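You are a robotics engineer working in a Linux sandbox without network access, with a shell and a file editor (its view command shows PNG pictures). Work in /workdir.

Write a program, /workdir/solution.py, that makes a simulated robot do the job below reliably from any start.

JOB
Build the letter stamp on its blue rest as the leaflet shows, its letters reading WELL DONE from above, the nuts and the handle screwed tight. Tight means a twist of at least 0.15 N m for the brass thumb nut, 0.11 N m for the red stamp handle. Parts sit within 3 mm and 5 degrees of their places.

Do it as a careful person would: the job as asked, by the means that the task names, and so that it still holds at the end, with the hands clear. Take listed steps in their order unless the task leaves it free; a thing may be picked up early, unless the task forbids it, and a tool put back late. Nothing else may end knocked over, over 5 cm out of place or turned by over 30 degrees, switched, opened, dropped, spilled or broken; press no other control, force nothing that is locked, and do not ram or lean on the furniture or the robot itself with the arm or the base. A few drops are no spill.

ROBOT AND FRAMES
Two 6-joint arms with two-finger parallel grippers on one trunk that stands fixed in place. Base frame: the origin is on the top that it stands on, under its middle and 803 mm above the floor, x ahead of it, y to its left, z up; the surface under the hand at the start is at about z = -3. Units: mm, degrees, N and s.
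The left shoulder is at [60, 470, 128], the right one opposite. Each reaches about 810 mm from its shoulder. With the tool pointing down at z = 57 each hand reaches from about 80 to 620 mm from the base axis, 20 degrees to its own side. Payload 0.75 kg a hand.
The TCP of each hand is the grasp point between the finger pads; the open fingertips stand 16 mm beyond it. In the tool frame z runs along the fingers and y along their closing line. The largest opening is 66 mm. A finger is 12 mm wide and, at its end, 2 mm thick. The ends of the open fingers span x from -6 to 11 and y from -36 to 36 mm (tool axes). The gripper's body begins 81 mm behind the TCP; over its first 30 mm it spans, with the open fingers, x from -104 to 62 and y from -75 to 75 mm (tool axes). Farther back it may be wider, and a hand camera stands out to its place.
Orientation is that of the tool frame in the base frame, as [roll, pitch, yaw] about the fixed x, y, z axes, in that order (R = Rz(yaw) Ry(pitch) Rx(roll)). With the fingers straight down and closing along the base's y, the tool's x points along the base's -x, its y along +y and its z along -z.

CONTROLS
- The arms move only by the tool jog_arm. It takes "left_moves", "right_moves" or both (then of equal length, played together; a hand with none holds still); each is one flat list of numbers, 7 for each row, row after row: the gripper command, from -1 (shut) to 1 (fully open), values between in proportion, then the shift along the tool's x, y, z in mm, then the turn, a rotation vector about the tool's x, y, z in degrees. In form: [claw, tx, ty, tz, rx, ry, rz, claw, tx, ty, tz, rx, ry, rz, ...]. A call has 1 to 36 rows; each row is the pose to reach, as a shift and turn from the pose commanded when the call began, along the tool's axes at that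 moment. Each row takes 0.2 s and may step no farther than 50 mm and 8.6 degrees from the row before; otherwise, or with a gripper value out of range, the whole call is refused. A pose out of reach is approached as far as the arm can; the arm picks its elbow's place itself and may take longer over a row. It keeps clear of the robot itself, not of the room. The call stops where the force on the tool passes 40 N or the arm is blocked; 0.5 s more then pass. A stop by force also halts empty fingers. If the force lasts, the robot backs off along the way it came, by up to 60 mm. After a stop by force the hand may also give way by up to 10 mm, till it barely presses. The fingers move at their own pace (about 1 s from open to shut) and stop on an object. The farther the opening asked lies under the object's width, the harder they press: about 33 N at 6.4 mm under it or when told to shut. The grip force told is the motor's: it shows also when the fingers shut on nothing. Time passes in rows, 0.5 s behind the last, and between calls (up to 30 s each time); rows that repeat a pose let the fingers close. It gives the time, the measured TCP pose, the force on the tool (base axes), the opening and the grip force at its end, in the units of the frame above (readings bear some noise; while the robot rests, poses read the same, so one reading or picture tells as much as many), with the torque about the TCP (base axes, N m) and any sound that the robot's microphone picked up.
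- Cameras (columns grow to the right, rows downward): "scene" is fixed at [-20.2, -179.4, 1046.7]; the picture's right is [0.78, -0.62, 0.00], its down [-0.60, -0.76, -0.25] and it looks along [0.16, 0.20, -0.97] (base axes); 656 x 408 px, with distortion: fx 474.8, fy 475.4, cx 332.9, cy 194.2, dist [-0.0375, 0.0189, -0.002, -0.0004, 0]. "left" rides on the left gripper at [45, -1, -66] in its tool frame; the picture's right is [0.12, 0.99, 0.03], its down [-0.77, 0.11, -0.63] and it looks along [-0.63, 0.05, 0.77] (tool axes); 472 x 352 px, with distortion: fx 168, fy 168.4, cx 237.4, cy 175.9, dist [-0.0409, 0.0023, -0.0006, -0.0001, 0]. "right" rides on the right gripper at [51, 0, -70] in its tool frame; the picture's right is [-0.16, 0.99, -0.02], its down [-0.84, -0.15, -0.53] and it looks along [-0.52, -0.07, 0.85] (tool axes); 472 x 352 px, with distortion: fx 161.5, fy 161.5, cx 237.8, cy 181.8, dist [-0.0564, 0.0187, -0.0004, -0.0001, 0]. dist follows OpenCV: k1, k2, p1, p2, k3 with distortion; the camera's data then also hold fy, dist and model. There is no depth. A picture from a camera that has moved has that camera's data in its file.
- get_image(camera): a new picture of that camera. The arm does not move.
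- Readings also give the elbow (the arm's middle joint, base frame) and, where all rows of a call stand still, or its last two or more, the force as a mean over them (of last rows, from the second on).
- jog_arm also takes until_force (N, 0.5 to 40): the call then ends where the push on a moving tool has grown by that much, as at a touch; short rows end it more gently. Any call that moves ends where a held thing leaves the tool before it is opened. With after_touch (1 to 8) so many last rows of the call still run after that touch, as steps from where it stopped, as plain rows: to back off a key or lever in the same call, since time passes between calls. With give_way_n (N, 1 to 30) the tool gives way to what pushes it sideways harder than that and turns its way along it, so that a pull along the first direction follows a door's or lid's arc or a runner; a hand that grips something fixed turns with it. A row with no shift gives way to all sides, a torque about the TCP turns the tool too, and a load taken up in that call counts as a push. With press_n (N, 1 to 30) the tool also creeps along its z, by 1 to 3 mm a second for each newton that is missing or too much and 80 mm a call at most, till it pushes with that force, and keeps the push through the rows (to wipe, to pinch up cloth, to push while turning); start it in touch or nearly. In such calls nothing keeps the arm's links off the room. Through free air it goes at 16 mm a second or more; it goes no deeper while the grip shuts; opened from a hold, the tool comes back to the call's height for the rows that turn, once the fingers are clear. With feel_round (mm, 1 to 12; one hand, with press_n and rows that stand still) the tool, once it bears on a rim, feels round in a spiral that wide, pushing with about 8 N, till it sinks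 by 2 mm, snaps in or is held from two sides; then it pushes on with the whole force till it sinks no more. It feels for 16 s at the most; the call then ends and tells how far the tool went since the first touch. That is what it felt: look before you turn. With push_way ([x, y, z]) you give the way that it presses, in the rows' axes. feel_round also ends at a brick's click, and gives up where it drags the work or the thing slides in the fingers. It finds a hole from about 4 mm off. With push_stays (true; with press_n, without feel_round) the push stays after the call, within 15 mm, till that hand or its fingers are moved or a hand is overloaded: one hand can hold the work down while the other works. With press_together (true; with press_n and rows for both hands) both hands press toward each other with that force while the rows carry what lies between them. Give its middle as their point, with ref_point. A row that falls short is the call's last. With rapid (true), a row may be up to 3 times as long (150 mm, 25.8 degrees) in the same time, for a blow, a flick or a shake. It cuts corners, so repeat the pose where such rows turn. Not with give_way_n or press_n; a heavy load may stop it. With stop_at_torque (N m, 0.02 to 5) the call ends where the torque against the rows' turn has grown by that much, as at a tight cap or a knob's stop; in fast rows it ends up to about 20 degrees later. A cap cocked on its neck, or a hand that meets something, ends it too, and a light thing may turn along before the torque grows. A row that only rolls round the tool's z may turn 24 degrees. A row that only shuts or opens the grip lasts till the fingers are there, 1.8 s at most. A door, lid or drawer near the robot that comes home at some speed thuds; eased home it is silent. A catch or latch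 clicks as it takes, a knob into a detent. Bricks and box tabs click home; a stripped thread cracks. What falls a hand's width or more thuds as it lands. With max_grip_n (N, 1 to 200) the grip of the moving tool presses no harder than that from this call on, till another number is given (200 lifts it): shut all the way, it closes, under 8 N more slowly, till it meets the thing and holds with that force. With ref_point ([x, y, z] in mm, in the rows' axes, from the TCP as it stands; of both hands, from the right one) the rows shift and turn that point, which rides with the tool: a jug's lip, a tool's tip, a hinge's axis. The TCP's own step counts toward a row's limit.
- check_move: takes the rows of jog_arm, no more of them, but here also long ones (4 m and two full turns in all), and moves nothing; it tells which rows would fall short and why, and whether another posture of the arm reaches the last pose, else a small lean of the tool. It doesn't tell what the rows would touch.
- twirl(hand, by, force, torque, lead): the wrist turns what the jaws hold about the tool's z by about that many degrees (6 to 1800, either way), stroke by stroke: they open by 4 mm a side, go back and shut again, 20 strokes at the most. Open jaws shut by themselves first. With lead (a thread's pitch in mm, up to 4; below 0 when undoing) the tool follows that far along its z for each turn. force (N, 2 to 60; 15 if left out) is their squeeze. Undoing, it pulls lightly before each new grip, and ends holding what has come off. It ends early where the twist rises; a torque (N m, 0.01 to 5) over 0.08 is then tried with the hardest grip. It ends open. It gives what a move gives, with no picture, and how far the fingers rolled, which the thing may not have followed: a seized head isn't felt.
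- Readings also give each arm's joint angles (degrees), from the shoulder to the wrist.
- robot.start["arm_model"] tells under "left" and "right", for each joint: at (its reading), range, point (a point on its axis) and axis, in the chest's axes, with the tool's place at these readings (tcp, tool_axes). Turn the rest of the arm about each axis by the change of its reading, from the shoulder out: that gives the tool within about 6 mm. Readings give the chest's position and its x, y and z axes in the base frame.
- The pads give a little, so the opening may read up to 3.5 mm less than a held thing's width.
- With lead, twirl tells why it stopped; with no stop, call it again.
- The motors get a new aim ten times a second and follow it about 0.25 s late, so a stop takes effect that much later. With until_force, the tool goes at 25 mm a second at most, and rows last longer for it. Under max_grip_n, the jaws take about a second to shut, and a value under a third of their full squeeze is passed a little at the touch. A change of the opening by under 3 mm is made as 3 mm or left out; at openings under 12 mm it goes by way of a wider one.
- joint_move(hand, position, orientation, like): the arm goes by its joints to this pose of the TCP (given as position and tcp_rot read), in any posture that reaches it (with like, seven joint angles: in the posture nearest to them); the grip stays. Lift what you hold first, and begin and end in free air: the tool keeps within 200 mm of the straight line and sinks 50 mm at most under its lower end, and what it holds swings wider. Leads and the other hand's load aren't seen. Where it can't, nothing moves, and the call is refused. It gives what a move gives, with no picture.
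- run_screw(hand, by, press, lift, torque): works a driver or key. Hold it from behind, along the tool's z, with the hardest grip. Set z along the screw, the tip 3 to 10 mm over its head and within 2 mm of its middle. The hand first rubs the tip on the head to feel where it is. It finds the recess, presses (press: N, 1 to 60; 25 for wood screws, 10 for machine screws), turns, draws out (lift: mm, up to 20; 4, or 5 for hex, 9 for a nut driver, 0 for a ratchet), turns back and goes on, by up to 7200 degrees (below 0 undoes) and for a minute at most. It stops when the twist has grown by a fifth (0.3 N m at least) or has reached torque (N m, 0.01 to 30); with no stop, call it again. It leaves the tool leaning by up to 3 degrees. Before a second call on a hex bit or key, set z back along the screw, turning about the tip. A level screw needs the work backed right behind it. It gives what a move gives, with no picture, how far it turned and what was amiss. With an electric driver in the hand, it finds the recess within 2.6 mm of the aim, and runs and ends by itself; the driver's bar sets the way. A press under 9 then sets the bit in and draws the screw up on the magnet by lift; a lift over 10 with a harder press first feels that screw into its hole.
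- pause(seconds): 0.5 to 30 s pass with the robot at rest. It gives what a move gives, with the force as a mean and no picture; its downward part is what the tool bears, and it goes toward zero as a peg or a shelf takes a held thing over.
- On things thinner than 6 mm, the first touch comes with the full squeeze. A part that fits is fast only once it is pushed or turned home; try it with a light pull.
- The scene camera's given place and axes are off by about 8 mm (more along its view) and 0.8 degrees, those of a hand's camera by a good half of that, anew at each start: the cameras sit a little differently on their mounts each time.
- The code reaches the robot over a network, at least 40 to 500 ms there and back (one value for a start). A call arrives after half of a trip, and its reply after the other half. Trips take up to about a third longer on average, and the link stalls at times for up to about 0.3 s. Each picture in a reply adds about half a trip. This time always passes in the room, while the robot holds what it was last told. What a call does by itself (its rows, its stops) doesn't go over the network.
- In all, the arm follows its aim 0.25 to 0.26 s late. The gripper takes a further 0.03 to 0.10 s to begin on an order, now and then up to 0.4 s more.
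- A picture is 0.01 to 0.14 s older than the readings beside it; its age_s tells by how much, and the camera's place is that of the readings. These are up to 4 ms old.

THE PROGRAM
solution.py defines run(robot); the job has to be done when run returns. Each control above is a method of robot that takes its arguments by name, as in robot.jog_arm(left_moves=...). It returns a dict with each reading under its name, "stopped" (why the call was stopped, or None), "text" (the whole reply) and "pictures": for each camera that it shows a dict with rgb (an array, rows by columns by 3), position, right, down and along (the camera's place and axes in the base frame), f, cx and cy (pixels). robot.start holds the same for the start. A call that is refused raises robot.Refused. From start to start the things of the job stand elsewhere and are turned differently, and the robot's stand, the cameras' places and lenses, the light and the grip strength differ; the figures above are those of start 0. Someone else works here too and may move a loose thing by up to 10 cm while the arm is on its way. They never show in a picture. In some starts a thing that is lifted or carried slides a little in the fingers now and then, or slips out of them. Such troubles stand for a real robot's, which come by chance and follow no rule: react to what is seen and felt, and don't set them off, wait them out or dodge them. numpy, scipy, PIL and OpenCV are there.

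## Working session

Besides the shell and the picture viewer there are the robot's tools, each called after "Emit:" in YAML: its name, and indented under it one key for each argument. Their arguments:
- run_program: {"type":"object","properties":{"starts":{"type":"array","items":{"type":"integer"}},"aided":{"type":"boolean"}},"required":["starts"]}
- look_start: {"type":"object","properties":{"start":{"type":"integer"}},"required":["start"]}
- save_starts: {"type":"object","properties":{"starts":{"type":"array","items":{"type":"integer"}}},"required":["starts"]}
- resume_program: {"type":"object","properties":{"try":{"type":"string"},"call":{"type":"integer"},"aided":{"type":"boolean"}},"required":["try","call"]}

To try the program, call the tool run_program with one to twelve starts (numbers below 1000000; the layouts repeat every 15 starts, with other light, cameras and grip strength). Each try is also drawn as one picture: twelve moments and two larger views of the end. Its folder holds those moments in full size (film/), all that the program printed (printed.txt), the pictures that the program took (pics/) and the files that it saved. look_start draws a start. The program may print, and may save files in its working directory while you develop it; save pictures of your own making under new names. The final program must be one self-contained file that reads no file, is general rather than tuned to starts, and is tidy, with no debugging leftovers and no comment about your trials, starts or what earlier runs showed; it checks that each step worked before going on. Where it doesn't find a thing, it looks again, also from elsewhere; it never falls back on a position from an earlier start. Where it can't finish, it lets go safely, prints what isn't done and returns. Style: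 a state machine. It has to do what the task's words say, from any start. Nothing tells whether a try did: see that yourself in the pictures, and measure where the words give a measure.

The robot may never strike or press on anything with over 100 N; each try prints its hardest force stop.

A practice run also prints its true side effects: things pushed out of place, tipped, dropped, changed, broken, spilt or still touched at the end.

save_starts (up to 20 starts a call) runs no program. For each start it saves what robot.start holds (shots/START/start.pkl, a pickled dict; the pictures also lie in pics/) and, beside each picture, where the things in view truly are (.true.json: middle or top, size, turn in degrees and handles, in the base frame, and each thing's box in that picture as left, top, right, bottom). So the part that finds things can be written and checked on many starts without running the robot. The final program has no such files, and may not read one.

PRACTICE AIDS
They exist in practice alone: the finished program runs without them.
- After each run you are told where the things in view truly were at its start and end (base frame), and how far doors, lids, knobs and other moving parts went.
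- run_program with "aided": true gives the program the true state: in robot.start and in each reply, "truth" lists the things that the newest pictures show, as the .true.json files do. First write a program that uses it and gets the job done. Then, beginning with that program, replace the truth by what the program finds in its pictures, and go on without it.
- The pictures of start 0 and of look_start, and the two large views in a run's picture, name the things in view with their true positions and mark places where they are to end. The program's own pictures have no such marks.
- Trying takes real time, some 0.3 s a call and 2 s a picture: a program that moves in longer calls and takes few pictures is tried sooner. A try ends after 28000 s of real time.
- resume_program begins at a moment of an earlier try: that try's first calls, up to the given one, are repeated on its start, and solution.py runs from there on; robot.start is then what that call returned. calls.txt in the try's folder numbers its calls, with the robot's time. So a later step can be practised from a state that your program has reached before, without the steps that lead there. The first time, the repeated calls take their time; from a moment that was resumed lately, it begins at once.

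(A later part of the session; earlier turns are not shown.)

```bash
cd /workdir && cat src/j_job.py
```

```text
# ----------------------------------------------------------------- the job

PATIENCE = 8
ELBOW_ROOM = 132.0
SLOW, BRISK = 7.5, 15.0
SNUG = 0.1
WRIST_FRICTION = 0.04


class Job(Bench):
    """The state machine: each state does one step and returns the next state."""

    def __init__(self, robot):
        super().__init__(robot)
        self.part, self.yaw = self.rest, 0.0

    def run(self, state):
        while state:
            try:
                state = state()
            except (Trouble, self.robot.Refused) as trouble:
                print("%s: %s" % (self.part.name, trouble))
                self.part.troubles += 1
                state = None if state == self.finish else self.recover if self.part.troubles < PATIENCE else self.finish
        missing = [part.name for part in self.steps if not part.done]
        print("Not done: %s." % ", ".join(missing) if missing else "The stamp is built.")

    def get_bearings(self):
        """Both hands look at the rest from several sides, which shows how their readings err."""
        self.use(None)
        self.find(self.rest)
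        for side in ("right", "left"):
            self.use(side)
            for height, yaw, claw in ((150, 0, -0.4), (60, 10, 0.3), (105, 70, 1.0), (75, -60, 0.6)):
                self.hand.claw = claw
                goal = self.vantage(self.rest.pose()[:3, 3], height, yaw_of(self.rest.pose()) + 90 + yaw)
                goal[0, 3] = max(goal[0, 3], 125)
                self.hand.travel(goal, 60)
                self.look(self.rest)
        return self.make_room if norm(self.rest.pose()[:2, 3]) < ELBOW_ROOM and not self.frame.placed else self.choose

    def make_room(self):
        """Draw the rest a little way from the trunk, end by end, so that a hand can turn above it."""
        rest, middle = self.rest, (LEDGE_FROM + LEDGE_TO + WALL_THICK) / 2
        spot = rest.pose()[:2, 3]
        goal = flat(*unit(spot) * min(ELBOW_ROOM + 8 - norm(spot), 38)) @ rest.pose()
        grips = [flat(end * middle * rest.scale(), 0, REST_FLOOR + 2 + TIP, 90) @ DOWN @ flat(x=-3) for end in (-1, 1)]
        for _ in range(8):
            ways = [(goal @ grip - rest.pose() @ grip)[:2, 3] @ unit(spot) for grip in grips]
            if np.mean(ways) < 6 and max(ways) < 10:
                break
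            self.use(rest.side)
            grip, hand = grips[np.argmax(ways)], self.hand
            hand.open_to(42)
            hand.travel(flat(z=25) @ rest.pose() @ grip, 70)
            self.look(rest)
            hand.move(rest.pose() @ grip, step=5, free=False)
            hand.open_to(0)
            hand.move(flat(*unit(spot) * min(max(ways) + 12, 32)) @ hand.pose(), step=4, free=False)
            hand.open_to(42)
            self.find(rest)
        return self.choose

    def choose(self):
        waiting = [part for part in self.steps if not part.done]
        if not waiting:
            return self.check_stamp
        for self.part in waiting:
            if not self.part.known and (self.part is waiting[0] or not self.part.letter):
                self.find(self.part)
        self.part = waiting[0]
        return self.screw if self.part.placed else self.grasp

    def place_yaw(self, grip):
        """The yaw in its place at which the part, held by this grip, suits the wrist; and the wrist's angle."""
        part = self.part
        yaws = (0,) if part.letter else range(0, 360, 10) if part.torque else part.yaws
        reached = [(yaw, self.hand.angles_for(part.target() @ flat(yaw=yaw) @ grip)) for yaw in yaws]
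        best = 155 * SIDES[self.hand.side] if part.torque else 0
        return min(((yaw, 999 if angles is None else angles[5]) for yaw, angles in reached), key=lambda pair: abs(pair[1] - best))

    def choose_grip(self):
        """The tool's pose on the part that keeps the fingers clear of other parts and the wrist off its limits."""
        part, fingers = self.part, finger_shape(self.part.opening)
        others = np.vstack([apply(other.pose(), other.shape.seen_from(np.array([0, 0, 1e3]))[0] * other.scale())
                            for other in self.parts if other.known and other is not part])

        def cost(grip):
            goal = part.pose() @ grip
            angles = self.hand.angles_for(goal)
            if angles is None:
                return np.inf
            wrist = max(abs(angles[5]) - 5, 0 if part.torque else abs(self.place_yaw(grip)[1]))
            failed = sum((goal[:3, 1] @ other[:3, 1] + 0.1) ** 4 * (norm(goal[:3, 3] - other[:3, 3]) < 10) for other in part.failed_grips)
            return (wrist / 100) ** 6 + norm(grip[:2, 3]) / 5 + 30 * failed - 3 * min(fingers.gap(apply(inv(goal), others)), 4)

        return min((flat(z=part.tip * part.scale() + TIP, yaw=yaw) @ DOWN @ flat(x=-shift)
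                    for yaw in part.yaws for shift in part.shifts), key=cost)

    def grasp(self):
        part = self.part
        y = part.pose()[1, 3]
        self.use(part.side if abs(y) < 140 else "left" if y > 0 else "right")
        hand, grip = self.hand, self.choose_grip()
        hand.claw = 2 * part.opening / WIDEST - 1
        part.failed_grips.append(part.pose() @ grip)
        hand.travel(flat(z=25) @ part.pose() @ grip)
        if self.look(part):
            part.lose()
            raise Trouble("it is no longer where it lay")
        if norm((inv(part.pose() @ grip) @ hand.pose())[:2, 3]) > 1.5:
            hand.move(flat(z=15) @ part.pose() @ grip)
        hand.move(part.pose() @ grip, step=5, free=False)
        self.look(part)
        if abs(inv(part.pose() @ grip) @ hand.pose())[:3, 3].max() > 3:
            raise Trouble("the fingers did not get down beside it")
        hand.open_to(0, max_grip_n=200)
        if not self.holds():
            raise Trouble("the fingers did not close on it")
        held = inv(hand.pose()) @ part.pose()
        part.put(hand, (0, 0, 0), pose(held[:3, 3] * (1, 0, 1), (DOWN if part.torque else inv(grip))[:3, :3]),
                 (0.5, 0.15, 0.5, 0.2, 0.3, 8 if part.torque else 0.3))
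        part.failed_grips.pop()
        return self.carry

    def holds(self):
        hand = self.hand
        return abs(hand.opening - self.part.width * self.part.scale()) < 2.5 and hand.reply[hand.side + "_grasp_force"] > 3

    def over_place(self, rise, aside=(0, 0)):
        """The tool's pose that puts the held part so high above its place."""
        return self.part.target() @ flat(*aside, rise, self.yaw) @ inv(self.part.pose()) @ self.hand.pose()

    def watch(self):
        """Look at the held part and at the stamp; tells whether the stamp is where it was."""
        missing = self.look(self.part, *self.stamp())
        if not self.holds():
            raise Trouble("it slipped out of the fingers")
        return not set(self.stamp()) <= set(missing)

    def carry(self):
        part, hand = self.part, self.hand
        hand.lift(25, step=12)
        self.yaw = self.place_yaw(inv(part.pose()) @ hand.pose())[0]
        goal = self.over_place(part.entry + 35)
        if part.large:  # It would hide its place, so the hand first stops beside it.
            goal = max((goal @ flat(y=way * 100) for way in (-1, 1)), key=lambda aside: aside[0, 3])
        hand.travel(goal)
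        if not self.watch():
            self.rest.lose()
            raise Trouble("the rest is no longer where it stood")
        if part.large:
            hand.move(self.over_place(part.entry + 20))
        return self.seat

    def seat(self):
        """Lower the part onto its place, in a widening spiral of tries, until it sinks in."""
        part = self.part
        entry = part.entry * part.scale()
        for attempt in range(12):
            height = self.touch(0.5 * np.sqrt(max(attempt - 1, 0)) * np.array([np.cos(2.4 * attempt), np.sin(2.4 * attempt)]))
            if not part.torque and height < entry - part.sink / 2:
                return self.push_home
            if part.torque and height < entry + 0.6 - part.sink / 3 and self.thread_takes():
                return self.screw
        raise Trouble("it does not go into its place")

    def touch(self, aside):
        """Lower the held part so far beside its place; tells how high above the place it stops."""
        part, hand = self.part, self.hand
        entry = part.entry * part.scale()
        hand.move(self.over_place(entry + 7, aside), step=15)
        self.watch()
        for rise in (3.5, 3, 2.5):
            hand.move(self.over_place(entry + rise, aside), step=15)
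            if norm(part.off_place()[:2] - aside) < 1.2 * part.play:
                break
        hand.move(self.over_place(entry - 4, aside), step=2, free=False)
        return self.height_after_touch()

    def jostle(self):
        """After a touch, the held part and the stamp may have shifted a little."""
        for part in self.stamp() + [self.part]:
            self.belief.loosen(part, part.slack() * (0.2 if part.placed else 0.05))

    def height_after_touch(self):
        self.jostle()
        self.watch()
        return self.part.off_place()[2]

    def run_down(self, rate):
        """Turn the held part as far as the wrist goes; tells whether it ran freely."""
        hand = self.hand
        wrist = hand.angles[5]
        hand.swing(WRIST_LIMIT - 5 + wrist * SIDES[hand.side], rate, stop_at_torque=SNUG)
        self.part.rise -= THREAD_PITCH * abs(hand.angles[5] - wrist) / 360
        return not hand.reply["stopped"]

    def thread_takes(self):
        """Give the part a first turn: let go of it if that draws it down, else turn it back."""
        part, hand = self.part, self.hand
        wrist, part.rise = hand.angles[5], (part.entry - part.sink) * part.scale()
        self.run_down(SLOW)
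        if self.height_after_touch() > (part.entry * part.scale() + part.rise) / 2:
            hand.swing(-abs(hand.angles[5] - wrist), BRISK)
            return False
        hand.open_to(part.parting)
        part.put_in_place()
        return True

    def push_home(self):
        for depth in (1.5, 2.5, 3.5):
            self.hand.move(self.over_place(-depth), step=4, free=False)
            if self.height_after_touch() < depth:
                return self.release
        raise Trouble("it sticks on its way down")

    def regrip(self, force):
        """Take a fresh grip on the part on its thread, with the wrist wound back."""
        part, hand = self.part, self.hand
        hand.open_to(part.parting)
        self.jostle()
        part.put_in_place()
        grip = flat(z=max(part.rise, 0) + (part.tip - 1) * part.scale() + TIP) @ DOWN @ flat(x=-PAD_MIDDLE)
        yaw, wrist = self.place_yaw(grip)
        grip = flat(yaw=yaw) @ grip
        if norm((inv(part.target() @ grip) @ hand.pose())[:3, 3]) > 12:
            hand.travel(flat(z=18) @ part.target() @ grip)
        else:
            hand.twist((hand.angles[5] - wrist) * SIDES[hand.side])
        if part in self.look(*self.stamp(), part):
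            part.lose()
            raise Trouble("it is not on its thread")
        goal = part.target() @ flat(*part.off_place()[:2]) @ grip
        for tolerance in (1.0, 1.3, 1.6):
            if norm((inv(goal) @ hand.pose())[:3, 3]) > tolerance:
                hand.move(goal, step=5)
        hand.open_to(0, max_grip_n=force)
        if not self.holds():
            raise Trouble("the fingers did not close on it")

    def screw(self):
        part = self.part
        self.regrip(14)
        free = self.run_down(BRISK if part.rise > 2.3 * THREAD_PITCH else SLOW)
        return self.screw if free and part.rise > -THREAD_PITCH else self.tighten

    def tighten(self):
        """Twist on by notches with the hardest grip, until the torque is well above what is asked."""
        part, hand = self.part, self.hand
        peaks = []
        while len(peaks) < 8 and not part.tight:
            self.regrip(200)
            torques = [0.0, 0.0]
            while len(torques) < 14 and not part.tight:
                hand.twist(part.notch)
                torques.append(hand.torque() - WRIST_FRICTION)
                part.tight = np.mean(torques[-3:]) > part.torque + 0.055 or torques[-1] > part.torque + 0.1
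            peaks.append(np.convolve(torques, (0.5, 0.5)).max())
            part.tight |= sum(peak > part.torque + 0.025 for peak in peaks) > 2  # The grip gives no more.
            if peaks[-1] < SNUG / 2 and part.rise > -3 * THREAD_PITCH:
                return self.screw
        if not part.tight:
            raise Trouble("it takes only %.2f N m" % max(peaks))
        part.rise = 0.0
        return self.centre if part is self.handle else self.release

    def tighten_again(self):
        """Drawing down the second nut has levelled the plate under the first."""
        self.part = self.nuts[0]
        self.part.tight = False
        return self.tighten

    def centre(self):
        """The frame has some play on its ledges: slide the stamp to their middle by its handle."""
        for _ in range(4):
            self.belief.loosen(self.frame, self.frame.slack() / 2)
            self.look(*self.stamp())
            way = (self.frame.target() - self.frame.pose())[:2, 3]
            if norm(way) < 1.3:
                break
            self.hand.move(flat(*way) @ self.hand.pose(), free=False)
        return self.release

    def release(self):
        part, hand = self.part, self.hand
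        hand.open_to(part.parting)
        self.jostle()
        part.put_in_place()
        hand.lift(45, step=20)
        if part in self.look(*dict.fromkeys(self.stamp() + [part])) and not part.tight:
            part.lose()
            raise Trouble("it did not stay in its place")
        if part.letter and all(block.placed for block in self.blocks):
            return self.check_letters
        return self.tighten_again if part is self.nuts[1] else self.choose

    def check_letters(self):
        """Before the plate covers them, each letter has to be seen upright in its slot."""
        doubtful = self.blocks
        for x, yaw in ((0, 0), (-25, 30), (25, -30)):
            if doubtful and self.go_over(self.frame.point(x)[:2, 3], 100, yaw_of(self.frame.pose()) + 90 + yaw, "left"):
                missing = self.look(*self.stamp(), *doubtful)
                doubtful = [block for block in doubtful
                            if block in missing or read_letter(self.view, block)[1:] != (block.letter, 0)]
        for self.part in doubtful:
            self.part.lose()
        if doubtful:
            raise Trouble("it is not upright in its slot")
        return self.choose

    def check_stamp(self):
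        """Measure from two sides how far the parts on top sit from their places."""
        parts = [self.frame, self.plate, *self.nuts, self.handle]
        for part in parts:
            self.belief.loosen(part, (1, 1, 1, 0.5, 0.5, 1))
        for yaw in (-35, 35):
            if self.go_over(self.rest.pose()[:2, 3], 125, yaw_of(self.rest.pose()) + 90 + yaw, "right"):
                self.look(self.rest, *parts)
        self.part = self.handle
        if norm(self.frame.off_place()[:2]) > 2.4 and self.handle.troubles < PATIENCE:
            self.handle.troubles += 3
            self.regrip(200)
            return self.centre
        for part in parts:
            if norm(part.off_place()) > 3 or tilt_of(part.pose()) > 5:
                print("The %s sits %.1f mm from its place." % (part.name, norm(part.off_place())))
        return self.finish

    def recover(self):
        part = self.part
        hand = self.hand = self.holder() or self.hand
        if part.carrier is hand and self.holds():
            if not self.rest.known:
                self.find(self.rest)
            self.use(hand.side)
            return self.carry
        if part.carrier is hand:
            part.lose()
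        hand.open_to(max(part.parting, hand.opening), max_grip_n=200)
        hand.travel(flat(z=max(TRAVEL_HEIGHT - hand.pose()[2, 3], 0)) @ hand.pose())
        return self.choose if self.rest.known else self.get_bearings

    def finish(self):
        """Set down what is still held, beyond the rest, and take both hands clear."""
        part, hand = self.part, self.holder() or self.hand
        if part.carrier is hand and self.holds():
            spot = (self.rest.point(y=90) if self.rest.known else self.table.pose() @ flat(300, yaw=-90)) @ flat(yaw=self.yaw)
            hand.travel(flat(z=20) @ spot @ inv(part.pose()) @ hand.pose())
            hand.lift(-21, step=4, free=False)
        if hand:
            hand.open_to(max(part.parting, hand.opening))
        self.use(None)


def run(robot):
    job = Job(robot)
    job.run(job.get_bearings)
```

```bash
cd /workdir && cat src/g_find.py src/h_parts.py src/i_bench.py
```

```text
# ----------------------------------------------------------------- finding

def likeness(rgb, colour):
    """From 0 to 1: how like a colour, given as hue and saturation, these values are."""
    hue, saturation = colour
    off = rgb @ np.exp(1j * np.radians(np.array([0, 120, 240]) - hue)) / (np.maximum(rgb.max(-1), 0) + 8) - saturation
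    glare = 0.7 * (rgb[..., 1] > 235)
    return np.maximum((1 + (off.real / (0.1 + 0.4 * saturation)) ** 2 + (off.imag / 0.17) ** 2) ** -2, glare)


def face_values(view, part, points):
    """The picture at a grid of points on the top of a part."""
    points = np.insert(points, 2, part.shape.middle[2], axis=-1) * part.size()
    return view.picture.sample(view.picture.project(apply(inv(view.camera()) @ part.pose(), points)))


def read_letter(view, block):
    """How well the likeliest letter matches the top of a block, that letter, and its turn."""
    ticks = np.arange(-20, 21) / 2
    face = face_values(view, block, np.dstack(np.meshgrid(ticks, ticks))) @ np.float32([0.3, 0.5, 0.2])
    matches = []
    for letter, quarters in itertools.product(STROKES, range(4)):
        sheet = np.rot90(cv2.GaussianBlur(np.float32(glyph(letter)), None, 12)[60:-60:10, 60:-60:10], -quarters)
        match = cv2.matchTemplate(face, sheet * (-1 if letter in DARK_LETTERS else 1), cv2.TM_CCOEFF_NORMED)
        matches.append((match.max(), letter, 90 * quarters % (180 if letter in "ON" else 360)))
    return max(matches)


class Chart:
    """A picture laid flat on a level plane, with the borders of a part's colour marked in it."""

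    WAYS = 16

    def __init__(self, view, part, middle, reach):
        self.view, self.part, self.middle = view, part, np.array(middle, float)
        self.grain = 2.0 if part.large else 0.75
        self.margin = int((part.shape.radius + 10) / self.grain)
        self.cells = int(reach / self.grain)
        spots = apply(inv(view.camera()), self.grid(self.cells + self.margin))
        pixels = view.picture.project(spots)
        rgb = cv2.GaussianBlur(view.picture.sample(pixels), None, 0.6)
        seen = (view.picture.sample(pixels, view.clear()) > 0.5) & view.picture.inside(pixels) & (spots[..., 2] > 20)
        like, shade = np.float32(likeness(rgb, part.colour)), np.log(np.maximum(rgb, 0) + 20)

        def moved(image, way):
            return np.roll(image, -np.rint([way.real, way.imag]).astype(int), (0, 1))

        def differs(first, second):
            change = np.square(first - second).sum(2)
            return change / (change + 0.06)

        self.borders = []
        for way in np.exp(2j * np.pi * np.arange(self.WAYS) / self.WAYS):
            border = differs(shade, moved(shade, 4 * way)) * (1 - 0.6 * differs(moved(shade, 1.5j * way), moved(shade, -1.5j * way)))
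            self.borders.append(np.where(seen & moved(seen, 4 * way), like * border, np.float32(0.08)))

    def grid(self, cells):
        ticks = np.arange(-cells, cells + 1) * self.grain
        x, y = np.meshgrid(ticks, ticks, indexing="ij")
        return np.dstack([x, y, 0 * x]) + self.middle

    def match(self, placed, yaw):
        """How well the part's outline fits, for each shift of it from this pose."""
        back = inv(placed)
        eye, plane = apply(back, self.view.camera()[:3, 3]), apply(back, self.grid(self.margin))
        mask = self.part.shape.hides(eye / self.part.scale(), (2 * plane - eye).reshape(-1, 3) / self.part.scale())
        mask = mask.reshape(plane.shape[:2])
        depth = ndimage.distance_transform_edt(mask)
        inward = np.gradient(ndimage.gaussian_filter(np.float32(mask), 1.5))
        ring = np.argwhere((depth > 1.9) & (depth < 2.9))
        ring = ring[np.argsort(np.arctan2(*(ring - ring.mean(0)).T))][::1 + len(ring) // 90]
        size, sides = 2 * self.cells + 1, ([], [], [], [])
        for i, j in ring:
            way = np.degrees(np.arctan2(-inward[1][i, j], -inward[0][i, j]))
            sides[round((way - yaw) / 90) % 4].append(self.borders[round(way / 360 * self.WAYS)][i:i + size, j:j + size])
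        return np.exp(np.mean([np.log(sum(side) / len(side) + 1e-3) for side in sides if side], axis=0))

    def guesses(self, lie, period, floor):
        """The likeliest poses of the part if it lies like this at any yaw, each with its score."""
        yaws = np.arange(0, period, 5 if self.grain > 1 else 15)
        poses = [flat(*self.middle[:2], floor, yaw) @ lie for yaw in yaws]
        scores = np.array(list(map(self.match, poses, yaws)))
        best = scores.max(0)
        peaks = np.argwhere(best == ndimage.maximum_filter(best, 15))
        peaks = sorted(map(tuple, peaks), key=lambda peak: -best[peak])[:6]
        return [(best[i, j], flat(*np.subtract((i, j), self.cells) * self.grain) @ poses[scores[:, i, j].argmax()])
                for i, j in peaks]


# ------------------------------------------------------------------- parts

UPRIGHT = np.eye(4)


class Part:
    """A part whose pose is kept relative to what carries it: the table, another part or a hand.

    Its place in the stamp is home, a point of its base. It is gripped across its y axis, with
    the fingertips at the height tip, and meets its base when it is entry above its place.
    """

    side = "right"
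    shaky, size_doubt = 1.0, 0.05
    period, yaws, shifts = 180, (0, 180), (0, 15, -15, 30, -30)
    opening = parting = WIDEST
    sink, play, torque, letter = 4.0, 0.5, None, None

    def __init__(self, belief, base=None, home=None):
        self.belief, self.base, self.home = belief, base, home
        self.carrier, self.seat, self.offset = None, np.zeros(3), UPRIGHT
        self.rise, self.tight = 0.0, False
        self.hint, self.troubles, self.failed_grips = None, 0, []
        belief.reset((self, "size"), [self.size_doubt])

    @property
    def large(self):
        return self.shape.radius > 50

    @property
    def known(self):
        return self.carrier is not None and self.carrier.known

    @property
    def placed(self):
        return self.carrier is not None and self.carrier is self.base

    @property
    def done(self):
        return self.placed and (self.tight or not self.torque)

    def scale(self):
        return 1 + self.belief["scale"][0] / 100

    def size(self):
        """The scale at which it appears in pictures, where rounded edges mislead."""
        return self.scale() + self.belief[self, "size"][0] / 100

    def pose(self):
        return self.carrier.pose() @ pose(self.seat * self.scale()) @ self.offset @ nudge(self.belief[self])

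    def point(self, x=0.0, y=0.0, z=0.0):
        """The pose of a point of the part, given in nominal mm."""
        return self.pose() @ pose(np.multiply((x, y, z), self.scale()))

    def target(self):
        return self.base.point(*self.home)

    def off_place(self):
        return (inv(self.target()) @ self.pose())[:3, 3]

    def put(self, carrier, seat, offset, spread):
        self.carrier, self.seat, self.offset = carrier, np.array(seat, float), offset
        self.belief.reset(self, spread)

    def put_in_place(self):
        """It sits in its place, or as far up its thread as it has still to be turned."""
        spread = (0.3, 0.3, 0.3, 0.2, 0.2, 12) if self.torque else (self.play, self.play, 0.3, 0.2, 0.2, 1.5)
        self.put(self.base, self.home, flat(z=max(self.rise, 0)), spread)

    def lose(self):
        self.hint, self.carrier, self.tight = self.pose()[:2, 3], None, False

    def slack(self):
        """How far it may have slid since it was last seen."""
        if isinstance(self.carrier, Hand):
            return np.array([3.0, 0.2, 4.0, 0.3, 3.0, 0.5])
        if self.placed and self.torque:
            return np.array([0.7, 0.7, 0.7, 0.1, 0.1, 12])
        reach = 2 * self.play if self.placed else 4.0
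        return np.array([reach, reach, 0.2, 0.1, 0.1, min(50 * reach / self.shape.radius, 8)])


class Rest(Part):
    name, shape, colour, skin = "rest", rest_shape(), (-151, 0.32), polygon(74)


class Frame(Part):
    name, shape, colour, skin = "frame", frame_shape(), (60, 0.16), polygon(10) * (8, 1)
    width, tip, entry, play = FRAME_WIDTH, 1.0, WALL_TOP - LEDGE_TOP, 1.2


class Plate(Part):
    name, shape, colour, skin = "plate", plate_shape(), (30, 0.5), polygon(36) * (2.5, 1)
    width, tip, entry = PLATE_WIDTH, -1.0, STUD_TOP - COLLAR_TOP


class Block(Part):
    COLOURS = {"W": (9, 0.68), "E": (51, 0.71), "L": (111, 0.52), "D": (-140, 0.45), "O": (26, 0.67), "N": (-71, 0.37)}
    side, skin = "left", np.vstack([rectangle(14.2, width) for width in (3, 8, 13)])
    shaky, size_doubt, period, shifts = 12.0, 1.0, 90, (PAD_MIDDLE,)
    width, tip, entry, opening, parting = 16.3, STEM_TOP + 2, STEM_TOP, 31.0, 23.0

    def __init__(self, belief, base, home, letter):
        super().__init__(belief, base, home)
        self.name, self.letter = "letter " + letter, letter
        self.shape, self.colour = block_shape(letter), self.COLOURS[letter]


class Nut(Part):
    name, shape, colour, skin = "nut", nut_shape(), (47, 0.66), polygon(15)
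    shaky, size_doubt, period, yaws, shifts = 12.0, 1.0, 1, range(0, 360, 36), (PAD_MIDDLE,)
    width, tip, entry, opening, parting = 21.0, 4.0, STUD_TOP - COLLAR_TOP - PLATE_THICK, 30.0, 37.0
    sink, torque, notch = 1.2, 0.15, 6.0


class Handle(Nut):
    name, shape, colour, skin = "handle", handle_shape(), (7, 0.7), polygon(22)
    width, tip, entry, opening, parting = 30.0, 25.0, PLATE_STUD_TOP - PLATE_THICK, 44.0, 46.0
    sink, torque, notch = 3.5, 0.11, 2.0


# --------------------------------------------------------------- the bench

SIDES = {"left": 1, "right": -1}
SEARCH_SPOTS = [(x, y) for x in (15, 100, 185, 270) for y in (-230, 230)] + [(135, 0), (185, 0), (270, 0)]


class Bench:
    """Both hands and all the parts; looks at them, and looks for them."""

    def __init__(self, robot):
        self.robot, self.belief = robot, Belief()
        belief = self.belief
        belief.reset("scale", [3.0])
        self.table = Table(belief)
        self.hands = {side: Hand(robot, belief, side) for side in ("right", "left")}
        self.rest = Rest(belief)
        self.frame = Frame(belief, self.rest, (0, 0, LEDGE_TOP))
        self.plate = Plate(belief, self.frame, (0, 0, COLLAR_TOP))
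        self.blocks = [Block(belief, self.frame, (*slot_place(row, column), FRAME_THICK - STEM_TOP), letter)
                       for row, word in enumerate(("WELL", "DONE")) for column, letter in enumerate(word)]
        self.nuts = [Nut(belief, self.frame, (x, 0, COLLAR_TOP + PLATE_THICK)) for x in (-STUD_AT, STUD_AT)]
        self.handle = Handle(belief, self.plate, (0, 0, PLATE_THICK))
        self.steps = [self.frame, *self.blocks, self.plate, *self.nuts, self.handle]
        self.parts = [self.rest] + self.steps
        self.hand = self.view = None

    def use(self, side):
        """Work on with this hand, with the other one out of the way; None clears both."""
        for other, hand in self.hands.items():
            parking = flat(280, 310 * SIDES[other], 135) @ DOWN
            if other != side and norm(hand.pose()[:3, 3] - parking[:3, 3]) > 40:
                hand.travel(parking)
        self.hand = self.hands.get(side, self.hand)

    def holder(self):
        """The hand that holds a part, if one does."""
        return next((part.carrier for part in self.parts if isinstance(part.carrier, Hand)), None)

    def stamp(self):
        return [self.rest] + [part for part in (self.frame, self.plate) if part.placed]

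    def look(self, *parts):
        """Take a picture and learn from it; returns those of the parts that are not where they should show."""
        side = self.hand.side
        self.view = View(self.hand, self.robot.get_image(camera=side)["pictures"][side], self.parts)
        if self.hand is not self.holder():
            fit = Fit(self.view, self.view.fingers)
            if fit.support > 0.5 and fit.surprise < 5:
                fit.accept()
        return [part for part in parts if not self.track(part)]

    def track(self, part):
        fit = Fit(self.view, part)
        if fit.count < 20:
            return True
        if fit.support < 0.62 or fit.surprise > 3.5:
            firm = self.belief.cov.copy()
            self.belief.loosen(part, part.slack())
            slid = Fit(self.view, part)
            if slid.support > max(0.45, fit.support + (0.05 if fit.surprise < 4.5 else -0.05)):
                fit = slid
            else:
                self.belief.cov = firm
        if fit.support > 0.45 and fit.surprise < 6:
            fit.accept()
            return True
        return False

    @staticmethod
    def vantage(spot, height, yaw):
        """A tool pose from which the camera sees the spot between the fingers."""
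        return flat(*spot[:2], height, yaw) @ DOWN @ flat(x=-15)

    def find(self, part):
        """Look for the part, first where it was last seen, then all over the table."""
        if part.known:
            part.lose()
        known = [other.pose()[:2, 3] for other in self.steps if other.carrier is self.table and other.side == part.side]
        near = known[-1] if known else (185, 0) if part is self.rest else (100, 230 * SIDES[part.side])
        spots = SEARCH_SPOTS if part.hint is None else SEARCH_SPOTS + [tuple(part.hint)]
        spots = sorted(spots, key=lambda spot: norm(np.subtract(spot, near if part.hint is None else part.hint)))
        for yaw in (0, 60):
            least, untried, tried = 0.46, [], []
            for spot in spots:
                if self.go_over(spot, 130, yaw, part.side):
                    least = max(least - 0.06, 0.2)
                    untried = sorted(untried + self.guesses(part, spot, 130)[:3], key=lambda guess: guess[0])
                while untried and untried[-1][0] > least:
                    guess = untried.pop()[1]
                    if all(norm(guess[:2, 3] - other) > 15 for other in tried):
                        tried.append(guess[:2, 3])
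                        if self.examine(part, guess, yaw):
                            return
        raise Trouble("the %s is nowhere to be seen" % part.name)

    def go_over(self, spot, height, yaw, side):
        """Look down on the spot with the nearer free hand; tells whether it could."""
        free = [other for other, hand in self.hands.items() if hand is not self.holder()]
        self.use(max(free, key=lambda other: SIDES[other] * (spot[1] + 140 * SIDES[side])))
        goal = self.vantage(spot, height, yaw)
        goal[:2, 3] *= max(1, 125 / norm(goal[:2, 3]))
        self.hand.claw = 1.0
        try:
            self.hand.travel(goal, height)
        except OutOfReach:
            return False
        self.look()
        return True

    def guesses(self, part, spot, reach):
        """Poses near the spot at which the part may lie, the likeliest first."""
        floor = self.table.pose()[2, 3] + (0 if part is self.rest else 10)
        chart = Chart(self.view, part, (*spot, floor + part.shape.middle[2]), reach)
        taken = [other.pose()[:2, 3] for other in self.steps if other.known and not other.large and not part.large]
        found = [guess for guess in chart.guesses(UPRIGHT, part.period, floor) if all(norm(guess[1][:2, 3] - other) > 12 for other in taken)]
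        return sorted(found, key=lambda guess: -guess[0])

    def examine(self, part, guess, yaw):
        """Look closely at a guess, and take it as the part's pose if it proves right."""
        large = part.large
        if not self.go_over(guess[:2, 3], 115 if large else 95, wrap(yaw_of(guess) + 90, 180) if large else yaw, part.side):
            return False
        for _, placed in self.guesses(part, guess[:2, 3], 25)[:2]:
            if large and abs(wrap(yaw_of(placed) + 90)) > 90:
                placed = placed @ flat(yaw=180)
            fit = self.try_pose(part, placed)
            if fit:
                self.belief.loosen(part, (30, 30, 0, 0, 0, 10))
                fit.accept()
                return True
        part.carrier = None
        return False

    def try_pose(self, part, placed):
        """The fit of the part from about this pose, if its edges, colour and letter are there."""
        def lay(where):
            spread = (2, 2, 0.02 if part is self.rest else 6, 0.1, 0.1, 3 if part.large else 7)
            part.put(self.table, (0, 0, 0), inv(self.table.pose()) @ where, spread)

        lay(placed)
        if part.letter:
            placed = placed @ flat(yaw=read_letter(self.view, part)[2])
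            lay(placed)
        fit = Fit(self.view, part)
        if fit.count < 25 or fit.support < 0.55 or fit.marks < 0.45 or fit.surprise > 4.5:
            return None
        lay(self.view.camera() @ fit.placed)
        right = np.percentile(likeness(face_values(self.view, part, part.skin[None]), part.colour), 25) > 0.2
        if part.letter:
            match, letter, turned = read_letter(self.view, part)
            right = right and match > 0.75 and (letter, turned) == (part.letter, 0)
        lay(placed)
        return fit if right else None
```

```bash
cd /workdir && cat src/e_view.py src/f_hand.py; cat dev/spy.py dev/sum.py
```

```text
# ------------------------------------------------------------------ seeing

GAMMA = 2.2


class Edges:
    """A thing's edge points in a picture, and the picture's contrast across each of them.

    slope tells how far each point moves across its edge, in pixels, when the thing shifts
    (mm) or turns (degrees) in the camera's axes or grows (percent).
    """

    def __init__(self, view, thing, placed, scale):
        picture = self.picture = view.picture
        points, along, tint, seen = thing.shape.seen_from(inv(placed)[:3, 3] / scale)
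        spots = apply(placed, points * scale)
        arms = spots - apply(placed, thing.shape.middle * scale)
        pixels = picture.project(spots)
        keep = np.flatnonzero(seen & (spots[:, 2] > 20) & (norm(spots) < 270) & picture.inside(pixels, 4))
        if thing is not view.fingers:
            keep = keep[~thing.shape.hides(inv(placed)[:3, 3] / scale, points[keep])]
            keep = keep[~view.hidden(spots[keep], thing)]
        self.pixels, self.tint, spots, arms = pixels[keep], tint[keep], spots[keep], arms[keep]
        self.marks = np.isin(keep, np.flatnonzero(thing.shape.rows[:, 16]))
        self.along = unit(picture.project(spots + 0.2 * along[keep] @ placed[:3, :3].T) - self.pixels)
        self.across = np.c_[-self.along[:, 1], self.along[:, 0]]
        shift = ((picture.project(spots[:, None] + 0.01 * np.eye(3)) - self.pixels[:, None]) * self.across[:, None]).sum(2) * 100
        self.slope = np.c_[shift, np.radians(np.cross(arms, shift)), (shift * arms).sum(1) / 100]
        apart = self.pixels[None] - self.pixels[:, None]
        gap, lengthwise = (abs((apart * way[:, None]).sum(2)) for way in (self.across, self.along))
        crowded = (gap > 0.5) & (gap < 2.2) & (lengthwise < 4) & (abs(self.along @ self.along.T) > 0.95)
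        self.trust = np.where(crowded.any(1), 0.2, 1.0)

    def scan(self, reach):
        steps = np.arange(-reach - 0.5, reach + 0.6, 0.5)
        line = self.pixels[:, None] + steps[:, None] * self.across[:, None]
        values = sum(self.picture.sample(line + aside * self.along[:, None]) for aside in (-1.3, 0, 1.3)) / 3
        if reach < 6:  # A blurred edge is steepest at its true place only in linear light.
            level = values.mean(1, keepdims=True) + 10
            values = level / GAMMA * (np.maximum(values + 10, 0) / level) ** GAMMA
        fall = values[:, :-2] - values[:, 2:]
        self.contrast = np.where(self.tint.any(1)[:, None], np.maximum((fall * self.tint[:, None]).sum(2), 0), 0.7 * norm(fall))
        self.steps, self.reach = steps[1:-1], reach
        self.strength = self.contrast ** 2 / (self.contrast ** 2 + self.picture.faint ** 2)

    def search(self, mean, cov, prior_mean, prior_weight, chance):
        """The change of pose that puts most points on contrast, by narrowing random draws."""
        strength = (self.strength + 0.5 * self.contrast / (self.contrast + 25)) * np.sqrt(self.trust)[:, None]
        best = mean
        for _ in range(7):
            blur = np.sqrt(np.median(((self.slope @ cov) * self.slope).sum(1))) / 2
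            wide = ndimage.maximum_filter1d(strength, 1 + 2 * int(blur), axis=1)
            wide = ndimage.gaussian_filter1d(wide, blur + 0.5, axis=1)
            draws = mean + chance.standard_normal((1500, 7)) @ np.linalg.cholesky(cov + 1e-6 * np.eye(7)).T
            places = np.clip(np.rint((draws @ self.slope.T + self.reach) * 2).astype(int), 0, len(self.steps) - 1)
            off = draws - prior_mean
            score = wide[np.arange(len(wide)), places].sum(1) - 0.3 * ((off @ prior_weight) * off).sum(1)
            order = np.argsort(-score)[:30]
            best, mean, cov = draws[order[:5]].mean(0), draws[order].mean(0), np.cov(draws[order].T) * 1.3
            if blur < 0.3:
                break
        return best

    def match(self, expected, tolerance):
        """For each point the offset of the clearest edge near the expected one, and its weight."""
        before, here, after = self.contrast[:, :-2], self.contrast[:, 1:-1], self.contrast[:, 2:]
        places = self.steps[1:-1] + np.clip(0.25 * (before - after) / np.minimum(before - 2 * here + after, -1e-6), -1, 1)
        score = (here >= before) * (here > after) * np.sqrt(here) * np.exp(-0.5 * ((places - expected[:, None]) / tolerance) ** 2)
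        pick = np.arange(len(score)), score.argmax(1)
        near = np.maximum(0, 1 - ((places[pick] - expected) / (2 * tolerance)) ** 2) ** 2
        return places[pick], self.strength[:, 1:-1][pick] * near * (score[pick] > 0) * self.trust


class Fit:
    """A thing's pose in a camera's axes that best explains the picture, given the belief."""

    PIXEL_ERROR = 0.4

    def __init__(self, view, thing):
        self.view, self.thing = view, thing
        self.placed, self.scale = inv(view.camera()) @ thing.pose(), thing.size()
        self.floor = np.r_[0.06, 0.06, 0.15, np.multiply((0.15, 0.15, 0.1), thing.shaky), 0.15 * np.sqrt(thing.shaky)]
        self.count, self.support, self.marks, self.surprise = 0, 0.0, 1.0, 0.0
        slope = view.belief.slope(self.miss)[1]
        cov = slope @ view.belief.cov @ slope.T + np.diag(self.floor ** 2)
        prior_weight, moved = np.linalg.inv(cov), np.zeros(7)
        for share in (1.0, 0.2, 0.0):
            edges = self.edges = Edges(view, thing, self.placed, self.scale)
            if len(edges.pixels) < 10:
                return
            doubt = share * np.sqrt(np.percentile(((edges.slope @ cov) * edges.slope).sum(1), 90))
            edges.scan(int(min(3.5 * doubt + 4, 50)))
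            step = np.zeros(7)
            if doubt > 0.9:
                step = edges.search(step, cov * (1.3 * share) ** 2, -moved, prior_weight, view.chance)
            for tolerance in (1.5, 1.0, 0.7, 0.6) if share else (0.7, 0.6):
                offsets, weights = edges.match(edges.slope @ step, tolerance)
                weighted = edges.slope.T * weights / self.PIXEL_ERROR ** 2
                self.weight = weighted @ edges.slope
                step = np.linalg.solve(self.weight + prior_weight, weighted @ offsets - prior_weight @ moved)
            self.pull = weighted @ offsets - self.weight @ step
            middle = apply(self.placed, thing.shape.middle * self.scale) + step[:3]
            self.scale *= 1 + step[6] / 100
            self.placed = pose(middle, turn(step[3:6]) @ self.placed[:3, :3]) @ pose(-thing.shape.middle * self.scale)
            moved += step
        self.weights = weights
        self.count, self.support = edges.trust.sum(), weights.sum() / edges.trust.sum()
        if edges.marks.any():
            self.marks = weights[edges.marks].sum() / edges.trust[edges.marks].sum()
        self.surprise = np.sqrt(moved @ prior_weight @ moved)

    def miss(self):
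        """How the believed pose and scale differ from the fitted ones."""
        believed, size, middle = inv(self.view.camera()) @ self.thing.pose(), self.thing.size(), self.thing.shape.middle
        return np.r_[apply(believed, middle * size) - apply(self.placed, middle * self.scale),
                     turn_of(believed @ inv(self.placed)), 100 * (size / self.scale - 1)]

    def accept(self):
        self.view.belief.learn(self.miss, self.weight, self.pull, self.floor)


class View:
    """A picture from a hand's camera; it holds until that hand moves."""

    def __init__(self, arm, data, things):
        self.belief, self.camera, self.things = arm.belief, arm.camera, things
        self.picture, self.fingers = Picture(data), Fingers(arm)
        self.chance = np.random.default_rng(0)
        arm.read_at(self.picture.told @ inv(arm.mount), arm.angles)

    def hidden(self, spots, looked_for):
        """Which points, in the camera's axes, lie behind the fingers or another thing."""
        hidden, camera = np.zeros(len(spots), bool), self.camera()
        for thing in [self.fingers] + [thing for thing in self.things if thing.known and thing is not looked_for]:
            back = inv(thing.pose()) @ camera
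            hidden |= thing.shape.hides(back[:3, 3] / thing.scale(), apply(back, spots) / thing.scale(),
                                        1.0 if thing is self.fingers else -0.3)
        return hidden

    def clear(self):
        """An image that is 1 where the fingers leave the view clear."""
        picture, back = self.picture, inv(self.fingers.pose()) @ self.camera()
        pixels = np.dstack(np.meshgrid(np.arange(2, picture.width, 4), np.arange(2, picture.height, 4)))
        hidden = self.fingers.shape.hides(back[:3, 3], apply(back, 300 * picture.rays(pixels)), 2.0)
        return cv2.resize(np.float32(~hidden).reshape(pixels.shape[:2]), (picture.width, picture.height))


# ------------------------------------------------------------------ moving

DOWN = pose(rotation=np.diag([-1.0, 1, -1]))
TIP = 16.0
PAD_MIDDLE = 3.0
WIDEST = 66.0
WRIST_LIMIT = 173.0
TRAVEL_HEIGHT = 108.0
TRUNK_CLEAR = 150.0


class Trouble(Exception):
    """A step did not go as it should."""


class OutOfReach(Trouble):
    """The arm cannot get there."""


class Hand(Arm):
    """Moves an arm to true poses, leading each joint by as much as it trails its command.

    How far the joints trail, and where exactly the command stands, is learnt from each move.
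    """

    def __init__(self, robot, belief, side):
        super().__init__(belief, side, robot.start)
        self.robot, self.reply, self.claw = robot, robot.start, 1.0
        self.drive = Belief()
        self.drive.reset("friction", (0.06, 0.15, 0.12, 0.06, 0.08, 0.06, 0.1))
        self.drive.reset("droop", (0.001, 0.15, 0.1, 0.001, 0.03, 0.001, 0.1))
        self.lose_aim()

    def call(self, name, **arguments):
        self.reply = getattr(self.robot, name)(**arguments)
        self.take(self.reply)
        return self.reply

    def lose_aim(self):
        """After a call that sets the command by itself, it is known only roughly."""
        self.aim = self.ease()
        self.drive.reset("aim", (4, 4, 8, 1, 1, 1))

    def trail(self, angles, ways):
        """By how much the joints trail their commands when they move these ways."""
        reach = (abs(self.linkage.load(angles)[1]) - 5) / 2.5 * np.eye(6)[1]
        friction = self.drive["friction"] + (0.2, 0.68, 0.46, 0.2, 0.25, 0.2, 0.22)
        droop = self.drive["droop"] + (0, -0.8, -0.46, 0, 0, 0, -0.3)
        return droop[:6] + droop[6] * reach + ways * (friction[:6] + friction[6] * reach)

    def learn_trail(self, moved):
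        to_joints = np.linalg.inv(self.linkage.slope(self.angles)[1])

        def miss():
            aim = self.aim @ nudge(self.drive["aim"])
            ahead = np.r_[aim[:3, 3] - self.read[:3, 3], turn_of(aim @ inv(self.read))]
            return to_joints @ ahead - self.trail(self.angles, self.ways * moved)

        scatter = to_joints * (0.45, 0.45, 0.45, 0.17, 0.17, 0.17)
        floor = np.where(moved, 0.06, (0.25, 0.9, 0.5, 0.25, 0.3, 0.25))
        self.drive.loosen("aim", (0.1, 0.1, 0.1, 0.02, 0.02, 0.02))
        self.drive.learn(miss, np.linalg.inv(scatter @ scatter.T), np.zeros(6), floor)
        self.aim = self.aim @ nudge(self.drive["aim"])
        self.drive.mean[self.drive.slots["aim"]] = 0

    def angles_for(self, goal, angles=None, unwind=True):
        """The readings at which the tool truly is at the goal, or None if it is out of reach.

        Unless it may unwind, the wrist rather stays at its limit than swings all the way round.
        """
        angles = self.angles if angles is None else angles
        for _ in range(3):
            angles = self.linkage.solve(goal @ inv(self.pose(angles)) @ self.linkage.chain(angles)[0], angles)
            if angles is None:
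                return None
        return np.r_[angles[:5], np.clip(wrap(angles[5]) if unwind else angles[5], -WRIST_LIMIT, WRIST_LIMIT)]

    def jog(self, aims, **options):
        """Command a run of poses, one a row; tells False if the torque asked for ended it."""
        while aims:
            rows = [np.r_[self.claw, six_of(inv(self.aim) @ aim)] for aim in aims[:36]]
            rows = list(itertools.takewhile(lambda row: norm(row[4:]) < 170, rows))
            reply = self.call("jog_arm", **{self.side + "_moves": np.ravel(rows).round(4).tolist()}, **options)
            self.aim, aims = aims[len(rows) - 1], aims[len(rows):]
            if reply["stopped"]:
                self.lose_aim()
                if "torque" in reply["stopped"]:
                    return False
                raise Trouble(reply["stopped"])
            if any("out of reach" in key for key in reply):
                self.lose_aim()
                raise OutOfReach("the %s hand fell short" % self.side)
        return True

    def line(self, start, goal, step):
        """Joint angles along a straight, eased line to the goal, up to so many mm a row."""
        end = self.angles_for(goal, start, unwind=min(goal[2, 3], self.pose(start)[2, 3]) > TRAVEL_HEIGHT - 15)
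        if end is None:
            raise OutOfReach("a place is out of the %s hand's reach" % self.side)
        first, last = (self.linkage.chain(angles)[0] for angles in (start, end))
        length = norm(last[:3, 3] - first[:3, 3])
        swing = max(norm(turn_of(inv(first) @ last)), norm(self.linkage.slope(start)[1][3:] @ (end - start)))
        count = int(max(1.6 * length / step, swing / 5, 1 + np.sqrt(length) / 1.4)) + 1
        path = [start]
        for share in (1 - np.cos(np.pi * np.arange(1, count + 1) / count)) / 2:
            between = self.linkage.chain(start + share * (end - start))[0]
            between[:3, 3] = first[:3, 3] + share * (last[:3, 3] - first[:3, 3])
            path.append(self.linkage.solve(between, path[-1]))
            if path[-1] is None:
                raise OutOfReach("the way is out of the %s hand's reach" % self.side)
        return path[1:]

    def follow(self, path, **options):
        """Run through these joint angles, one set a row; tells which joints moved freely at the end."""
        aims, anchor, turned_at = [], self.angles, self.angles
        self.ways = self.ways * 0.5
        for angles in path:
            ways = np.where(abs(angles - anchor) > 0.03, np.sign(angles - anchor), self.ways)
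            turned_at = np.where(ways != self.ways, anchor, turned_at)
            anchor, self.ways = np.where(abs(angles - anchor) > 0.03, angles, anchor), ways
            aims.append(self.linkage.chain(angles + self.trail(angles, ways))[0])
        self.jog(aims + aims[-1:], **options)
        return (self.angles - turned_at) * self.ways > 0.3

    def move(self, *goals, step=35.0, free=True):
        """Go through the goals; free tells that the hand touches nothing at the end."""
        path = [self.angles]
        for goal in goals:
            path += self.line(path[-1], goal, step)
        moved = self.follow(path[1:])
        if free:
            self.learn_trail(moved)

    def travel(self, goal, height=TRAVEL_HEIGHT, detour=False):
        """Go to the goal above everything on the table; by a detour if the trunk is in the way."""
        start = self.pose()
        rise, over = (flat(z=max(height - end[2, 3], 0)) @ end for end in (start, goal))
        way = [rise] if rise[2, 3] - start[2, 3] > 3 else []
        nearest = min(np.linspace(rise[:3, 3], over[:3, 3]), key=lambda spot: norm(spot[:2]))
        if detour:
            way += [flat(x=max(TRUNK_CLEAR + 60 - end[0, 3], 0)) @ end for end in (rise, over)]
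        elif norm(nearest[:2]) < min(TRUNK_CLEAR, norm(start[:2, 3]), norm(goal[:2, 3])) - 10:
            way.append(pose((TRUNK_CLEAR, nearest[1], nearest[2]), rise[:3, :3]))
        try:
            self.move(*way, over, *([goal] if over[2, 3] > goal[2, 3] else []))
        except OutOfReach:
            if detour:
                raise
            self.travel(goal, height, detour=True)

    def lift(self, by, **options):
        self.move(flat(z=by) @ self.pose(), **options)

    def ease(self):
        """The command that leaves the arm where it is, pressing on nothing."""
        self.ways = np.zeros(6)
        return self.linkage.chain(self.angles + self.trail(self.angles, self.ways))[0]

    def twist(self, by):
        """Roll the wrist alone, clockwise as seen from above."""
        start = self.ease()
        start = start @ flat(yaw=yaw_of(inv(start) @ self.aim))
        self.jog([start @ flat(yaw=angle) for angle in np.linspace(0, by, 3 + int(abs(by) / 23))[1:]])

    def swing(self, by, rate, **options):
        """Turn what the pads hold about its own axis, pressing it down lightly if clockwise."""
        path = [self.angles]
        for angle in np.linspace(0, by, 2 + int(abs(by) / rate))[1:]:
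            depth = min(angle / 10, 3) + THREAD_PITCH * angle / 360 if by > 0 else 0
            path.append(self.linkage.solve(self.read @ flat(PAD_MIDDLE, 0, depth, angle) @ flat(-PAD_MIDDLE), path[-1]))
            if path[-1] is None:
                raise OutOfReach("the %s hand cannot turn here" % self.side)
        self.follow(path[1:], rapid=rate > 8, **options)

    def torque(self):
        return self.reply[self.side + "_moment"][2]

    def open_to(self, width, **options):
        rows = 2 + int(abs(width - self.opening) / 12)
        self.claw = float(np.clip(2 * width / WIDEST - 1, -1, 1))
        self.jog([self.ease()] * rows, **options)
import pickle,traceback,time as _time
np.set_printoptions(suppress=True,precision=1,linewidth=200)
WALL=[0,0];LOG=[];TXT=[''];J=[None];TRUTH=[[]]
def say(*a): TXT.append(' '.join(str(x) for x in a))
def add(*a): TXT[-1]+=' '+' '.join(str(x) for x in a)
def fm(v,p=1): return '('+' '.join('%.*f'%(p,x) for x in v)+')'
class Spy:
    def __init__(s,robot): s.r=robot; s.start=robot.start; s.Refused=robot.Refused; LOG.append(('start',{},robot.start))
    def __getattr__(s,n):
        def f(**k):
            t=_time.time(); r=getattr(s.r,n)(**k); q=dict(r); WALL[n=='get_image']+=_time.time()-t
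            if n!='get_image': q.pop('pictures',0)
            else:
                q['pictures']={c:dict(p,rgb=cv2.imencode('.png',np.asarray(p['rgb'],np.uint8))[1]) for c,p in r['pictures'].items()}; TRUTH[0]=r.get('truth',[])
            LOG.append((n,k,q))
            x={a[:30]:str(r[a])[:80] for a in r if not a.startswith(('stopped in','left_','right_','chest','clock','text','pictures','truth')) and 'joints allow' not in a and r[a]}
            if x: say('   #',len(LOG)-1,x)
            return r
        return f
def wrapm(cls,name,after=None,before=None):
    old=getattr(cls,name)
    def new(s,*a,**k):
        if before: before(s,*a,**k)
        r=old(s,*a,**k)
        if after: after(s,r,*a,**k)
        return r
    new.__name__=name; setattr(cls,name,new)
FITS=[]
def _fit(f,r,view,thing):
    if f.count and (thing.name!='fingers' or f.support<.6 or f.surprise>3): add('%s:%d/%.2f/%.1f'%(thing.name[-1] if 'letter' in thing.name else thing.name[:2],f.count,f.support,f.surprise)+('m%.1f'%f.marks if f.marks<.6 else ''))
    if f.count: FITS.append((len(LOG)-1,thing.name,np.float16(f.edges.pixels),np.float16(f.weights/f.edges.trust)))
wrapm(Fit,'__init__',_fit)
def _look(j,r,*p):
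    o=j.part
    if r: add('MISSING',[x.name for x in r])
    if o.carrier is j.hand: add('hand',fm(six_of(inv(j.hand.pose()@DOWN)@o.pose())[:3]),'%.1f'%tilt_of(inv(j.hand.pose()@DOWN)@o.pose()))
    if o.known and o.base and o.base.known and norm(o.off_place())<60: add('off',fm(o.off_place()))
wrapm(Bench,'look',_look,lambda j,*p:say(' look',len(LOG)))
wrapm(Hand,'move',lambda h,r,*g,**k:say('  go',len(LOG)-1,h.side[0],fm(h.pose()[:3,3],0),'err',fm(h.pose()[:3,3]-g[-1][:3,3]),'%.1f'%norm(turn_of(inv(g[-1])@h.pose())),'F',fm(h.reply[h.side+'_ft_force'],0),'j7 %.0f'%h.angles[5]))
for _n in('twist','swing'): wrapm(Hand,_n,lambda h,r,by,*a,**k:say('  twist',len(LOG)-1,'%.0f'%by,'j7 %.1f'%h.angles[5],'M %.2f lag %.1f'%(h.torque(),six_of(inv(h.read)@h.aim)[5]),'w',h.opening,'F',fm(h.reply[h.side+'_ft_force'],0),fm(h.pose()[:3,3]-J[0].part.target()[:3,3])))
wrapm(Hand,'open_to',lambda h,r,w,**k:say('  claw',len(LOG)-1,'%.0f'%w,h.opening,h.reply[h.side+'_grasp_force']))
wrapm(Bench,'guesses',lambda j,r,p,*a,**k:add('| guess',*['%.2f@%d,%d'%(g[0],*g[1][:2,3]) for g in r[:3]]))
wrapm(Bench,'find',lambda j,r,p:say('FOUND',p.name,fm(p.pose()[:3,3]),'%.0f'%yaw_of(p.pose()),'tilt %.0f'%tilt_of(p.pose())),lambda j,p:say('FIND',p.name))
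for _n in('get_bearings','grasp','carry','seat','screw','tighten','push_home','make_room','centre','check_letters','check_stamp','release','recover','finish','stand_up','inspect','set_down'):
    if hasattr(Job,_n): wrapm(Job,_n,None,lambda j,_n=_n:say(_n.upper(),j.part.name,'t=%.0f'%(j.hand or j.hands['left']).reply['clock'],'s=%.3f'%j.part.scale()))
_print=print
def print(*a): say('!!',*a); _print(len(LOG)-1,*a)
RESUME=None; FIRST='choose'
class Pk(pickle.Pickler):
    def persistent_id(s,o):
        if isinstance(o,Spy): return 'robot'
        if isinstance(o,View): return 'none'
        if isinstance(o,type) and o.__module__==Job.__module__: return o.__name__
def _snap(j):
    if SNAP: Pk(open(SNAP+'/state%d.pkl'%(len(LOG)-1),'wb')).dump(j); say('SNAP',len(LOG)-1)
SNAP='.'; wrapm(Job,'choose',None,_snap)
def begin(spy):
    if RESUME:
        class Un(pickle.Unpickler):
            def persistent_load(s,n): return spy if n=='robot' else None if n=='none' else globals()[n]
        J[0]=Un(open(RESUME,'rb')).load(); LOG.extend([('skip',{},{})]*int(RESUME.split('state')[-1][:-4]))
        fresh=Rest(Belief())
        for p in J[0].parts:
            for k,v in fresh.__dict__.items(): p.__dict__.setdefault(k,v)
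        J[0].run(getattr(J[0],FIRST))
    else: J[0]=Job(spy); J[0].run(J[0].get_bearings)
def run(robot):
    t0=_time.time()
    try: begin(Spy(robot))
    except BaseException: say(traceback.format_exc()); _print(traceback.format_exc()[-500:])
    finally:
        _print('calls',len(LOG),'pics',sum(x[0]=='get_image' for x in LOG),fm(WALL,0),'real %.0f cpu %.0f'%(_time.time()-t0,_time.process_time()))
        pickle.dump(LOG,open('log.pkl','wb')); pickle.dump(FITS,open('fits.pkl','wb')); open('say.txt','w').write('\n'.join(TXT)+'\n')
import sys,glob,re
for run in sys.argv[1:]:
  for d in sorted(glob.glob(f'/workdir/runs/{run}*')):
    T=open(d+'/say.txt').read(); print('==',d.split('/')[-1],'grip',re.findall(r'claw \d+ 0 \S+ (\S+)',T)[:1])
    S=re.split(r'\n(?=[A-Z_]{4,} )',T); o=[]
    for s in S:
        h=s.split('\n')[0].split()
        if h[0]=='SEAT': o.append('%s%d'%(h[-3][:2],s.count(' look')//2))
        if h[0]=='PUSH_HOME': o[-1]+='(%s)'%re.findall(r'off \(\S+ \S+ (\S+)\)',s)[-1] if 'off' in s else '(?)'
        if h[0]=='SCREW': o[-1]+='.'
        if h[0]=='TIGHTEN': o.append('T['+'|'.join('%d:%s'%(len(m),','.join(x[2:] for x in sorted(m,key=float)[-2:])) for m in [re.findall(r'twist \d+ [26] j7 \S+ M (\S+)',r) for r in re.split(r'claw \d+ 0 ',s)[1:]])+']')
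        if h[0]=='RECOVER': o.append('!')
    print(' ',*o)
```

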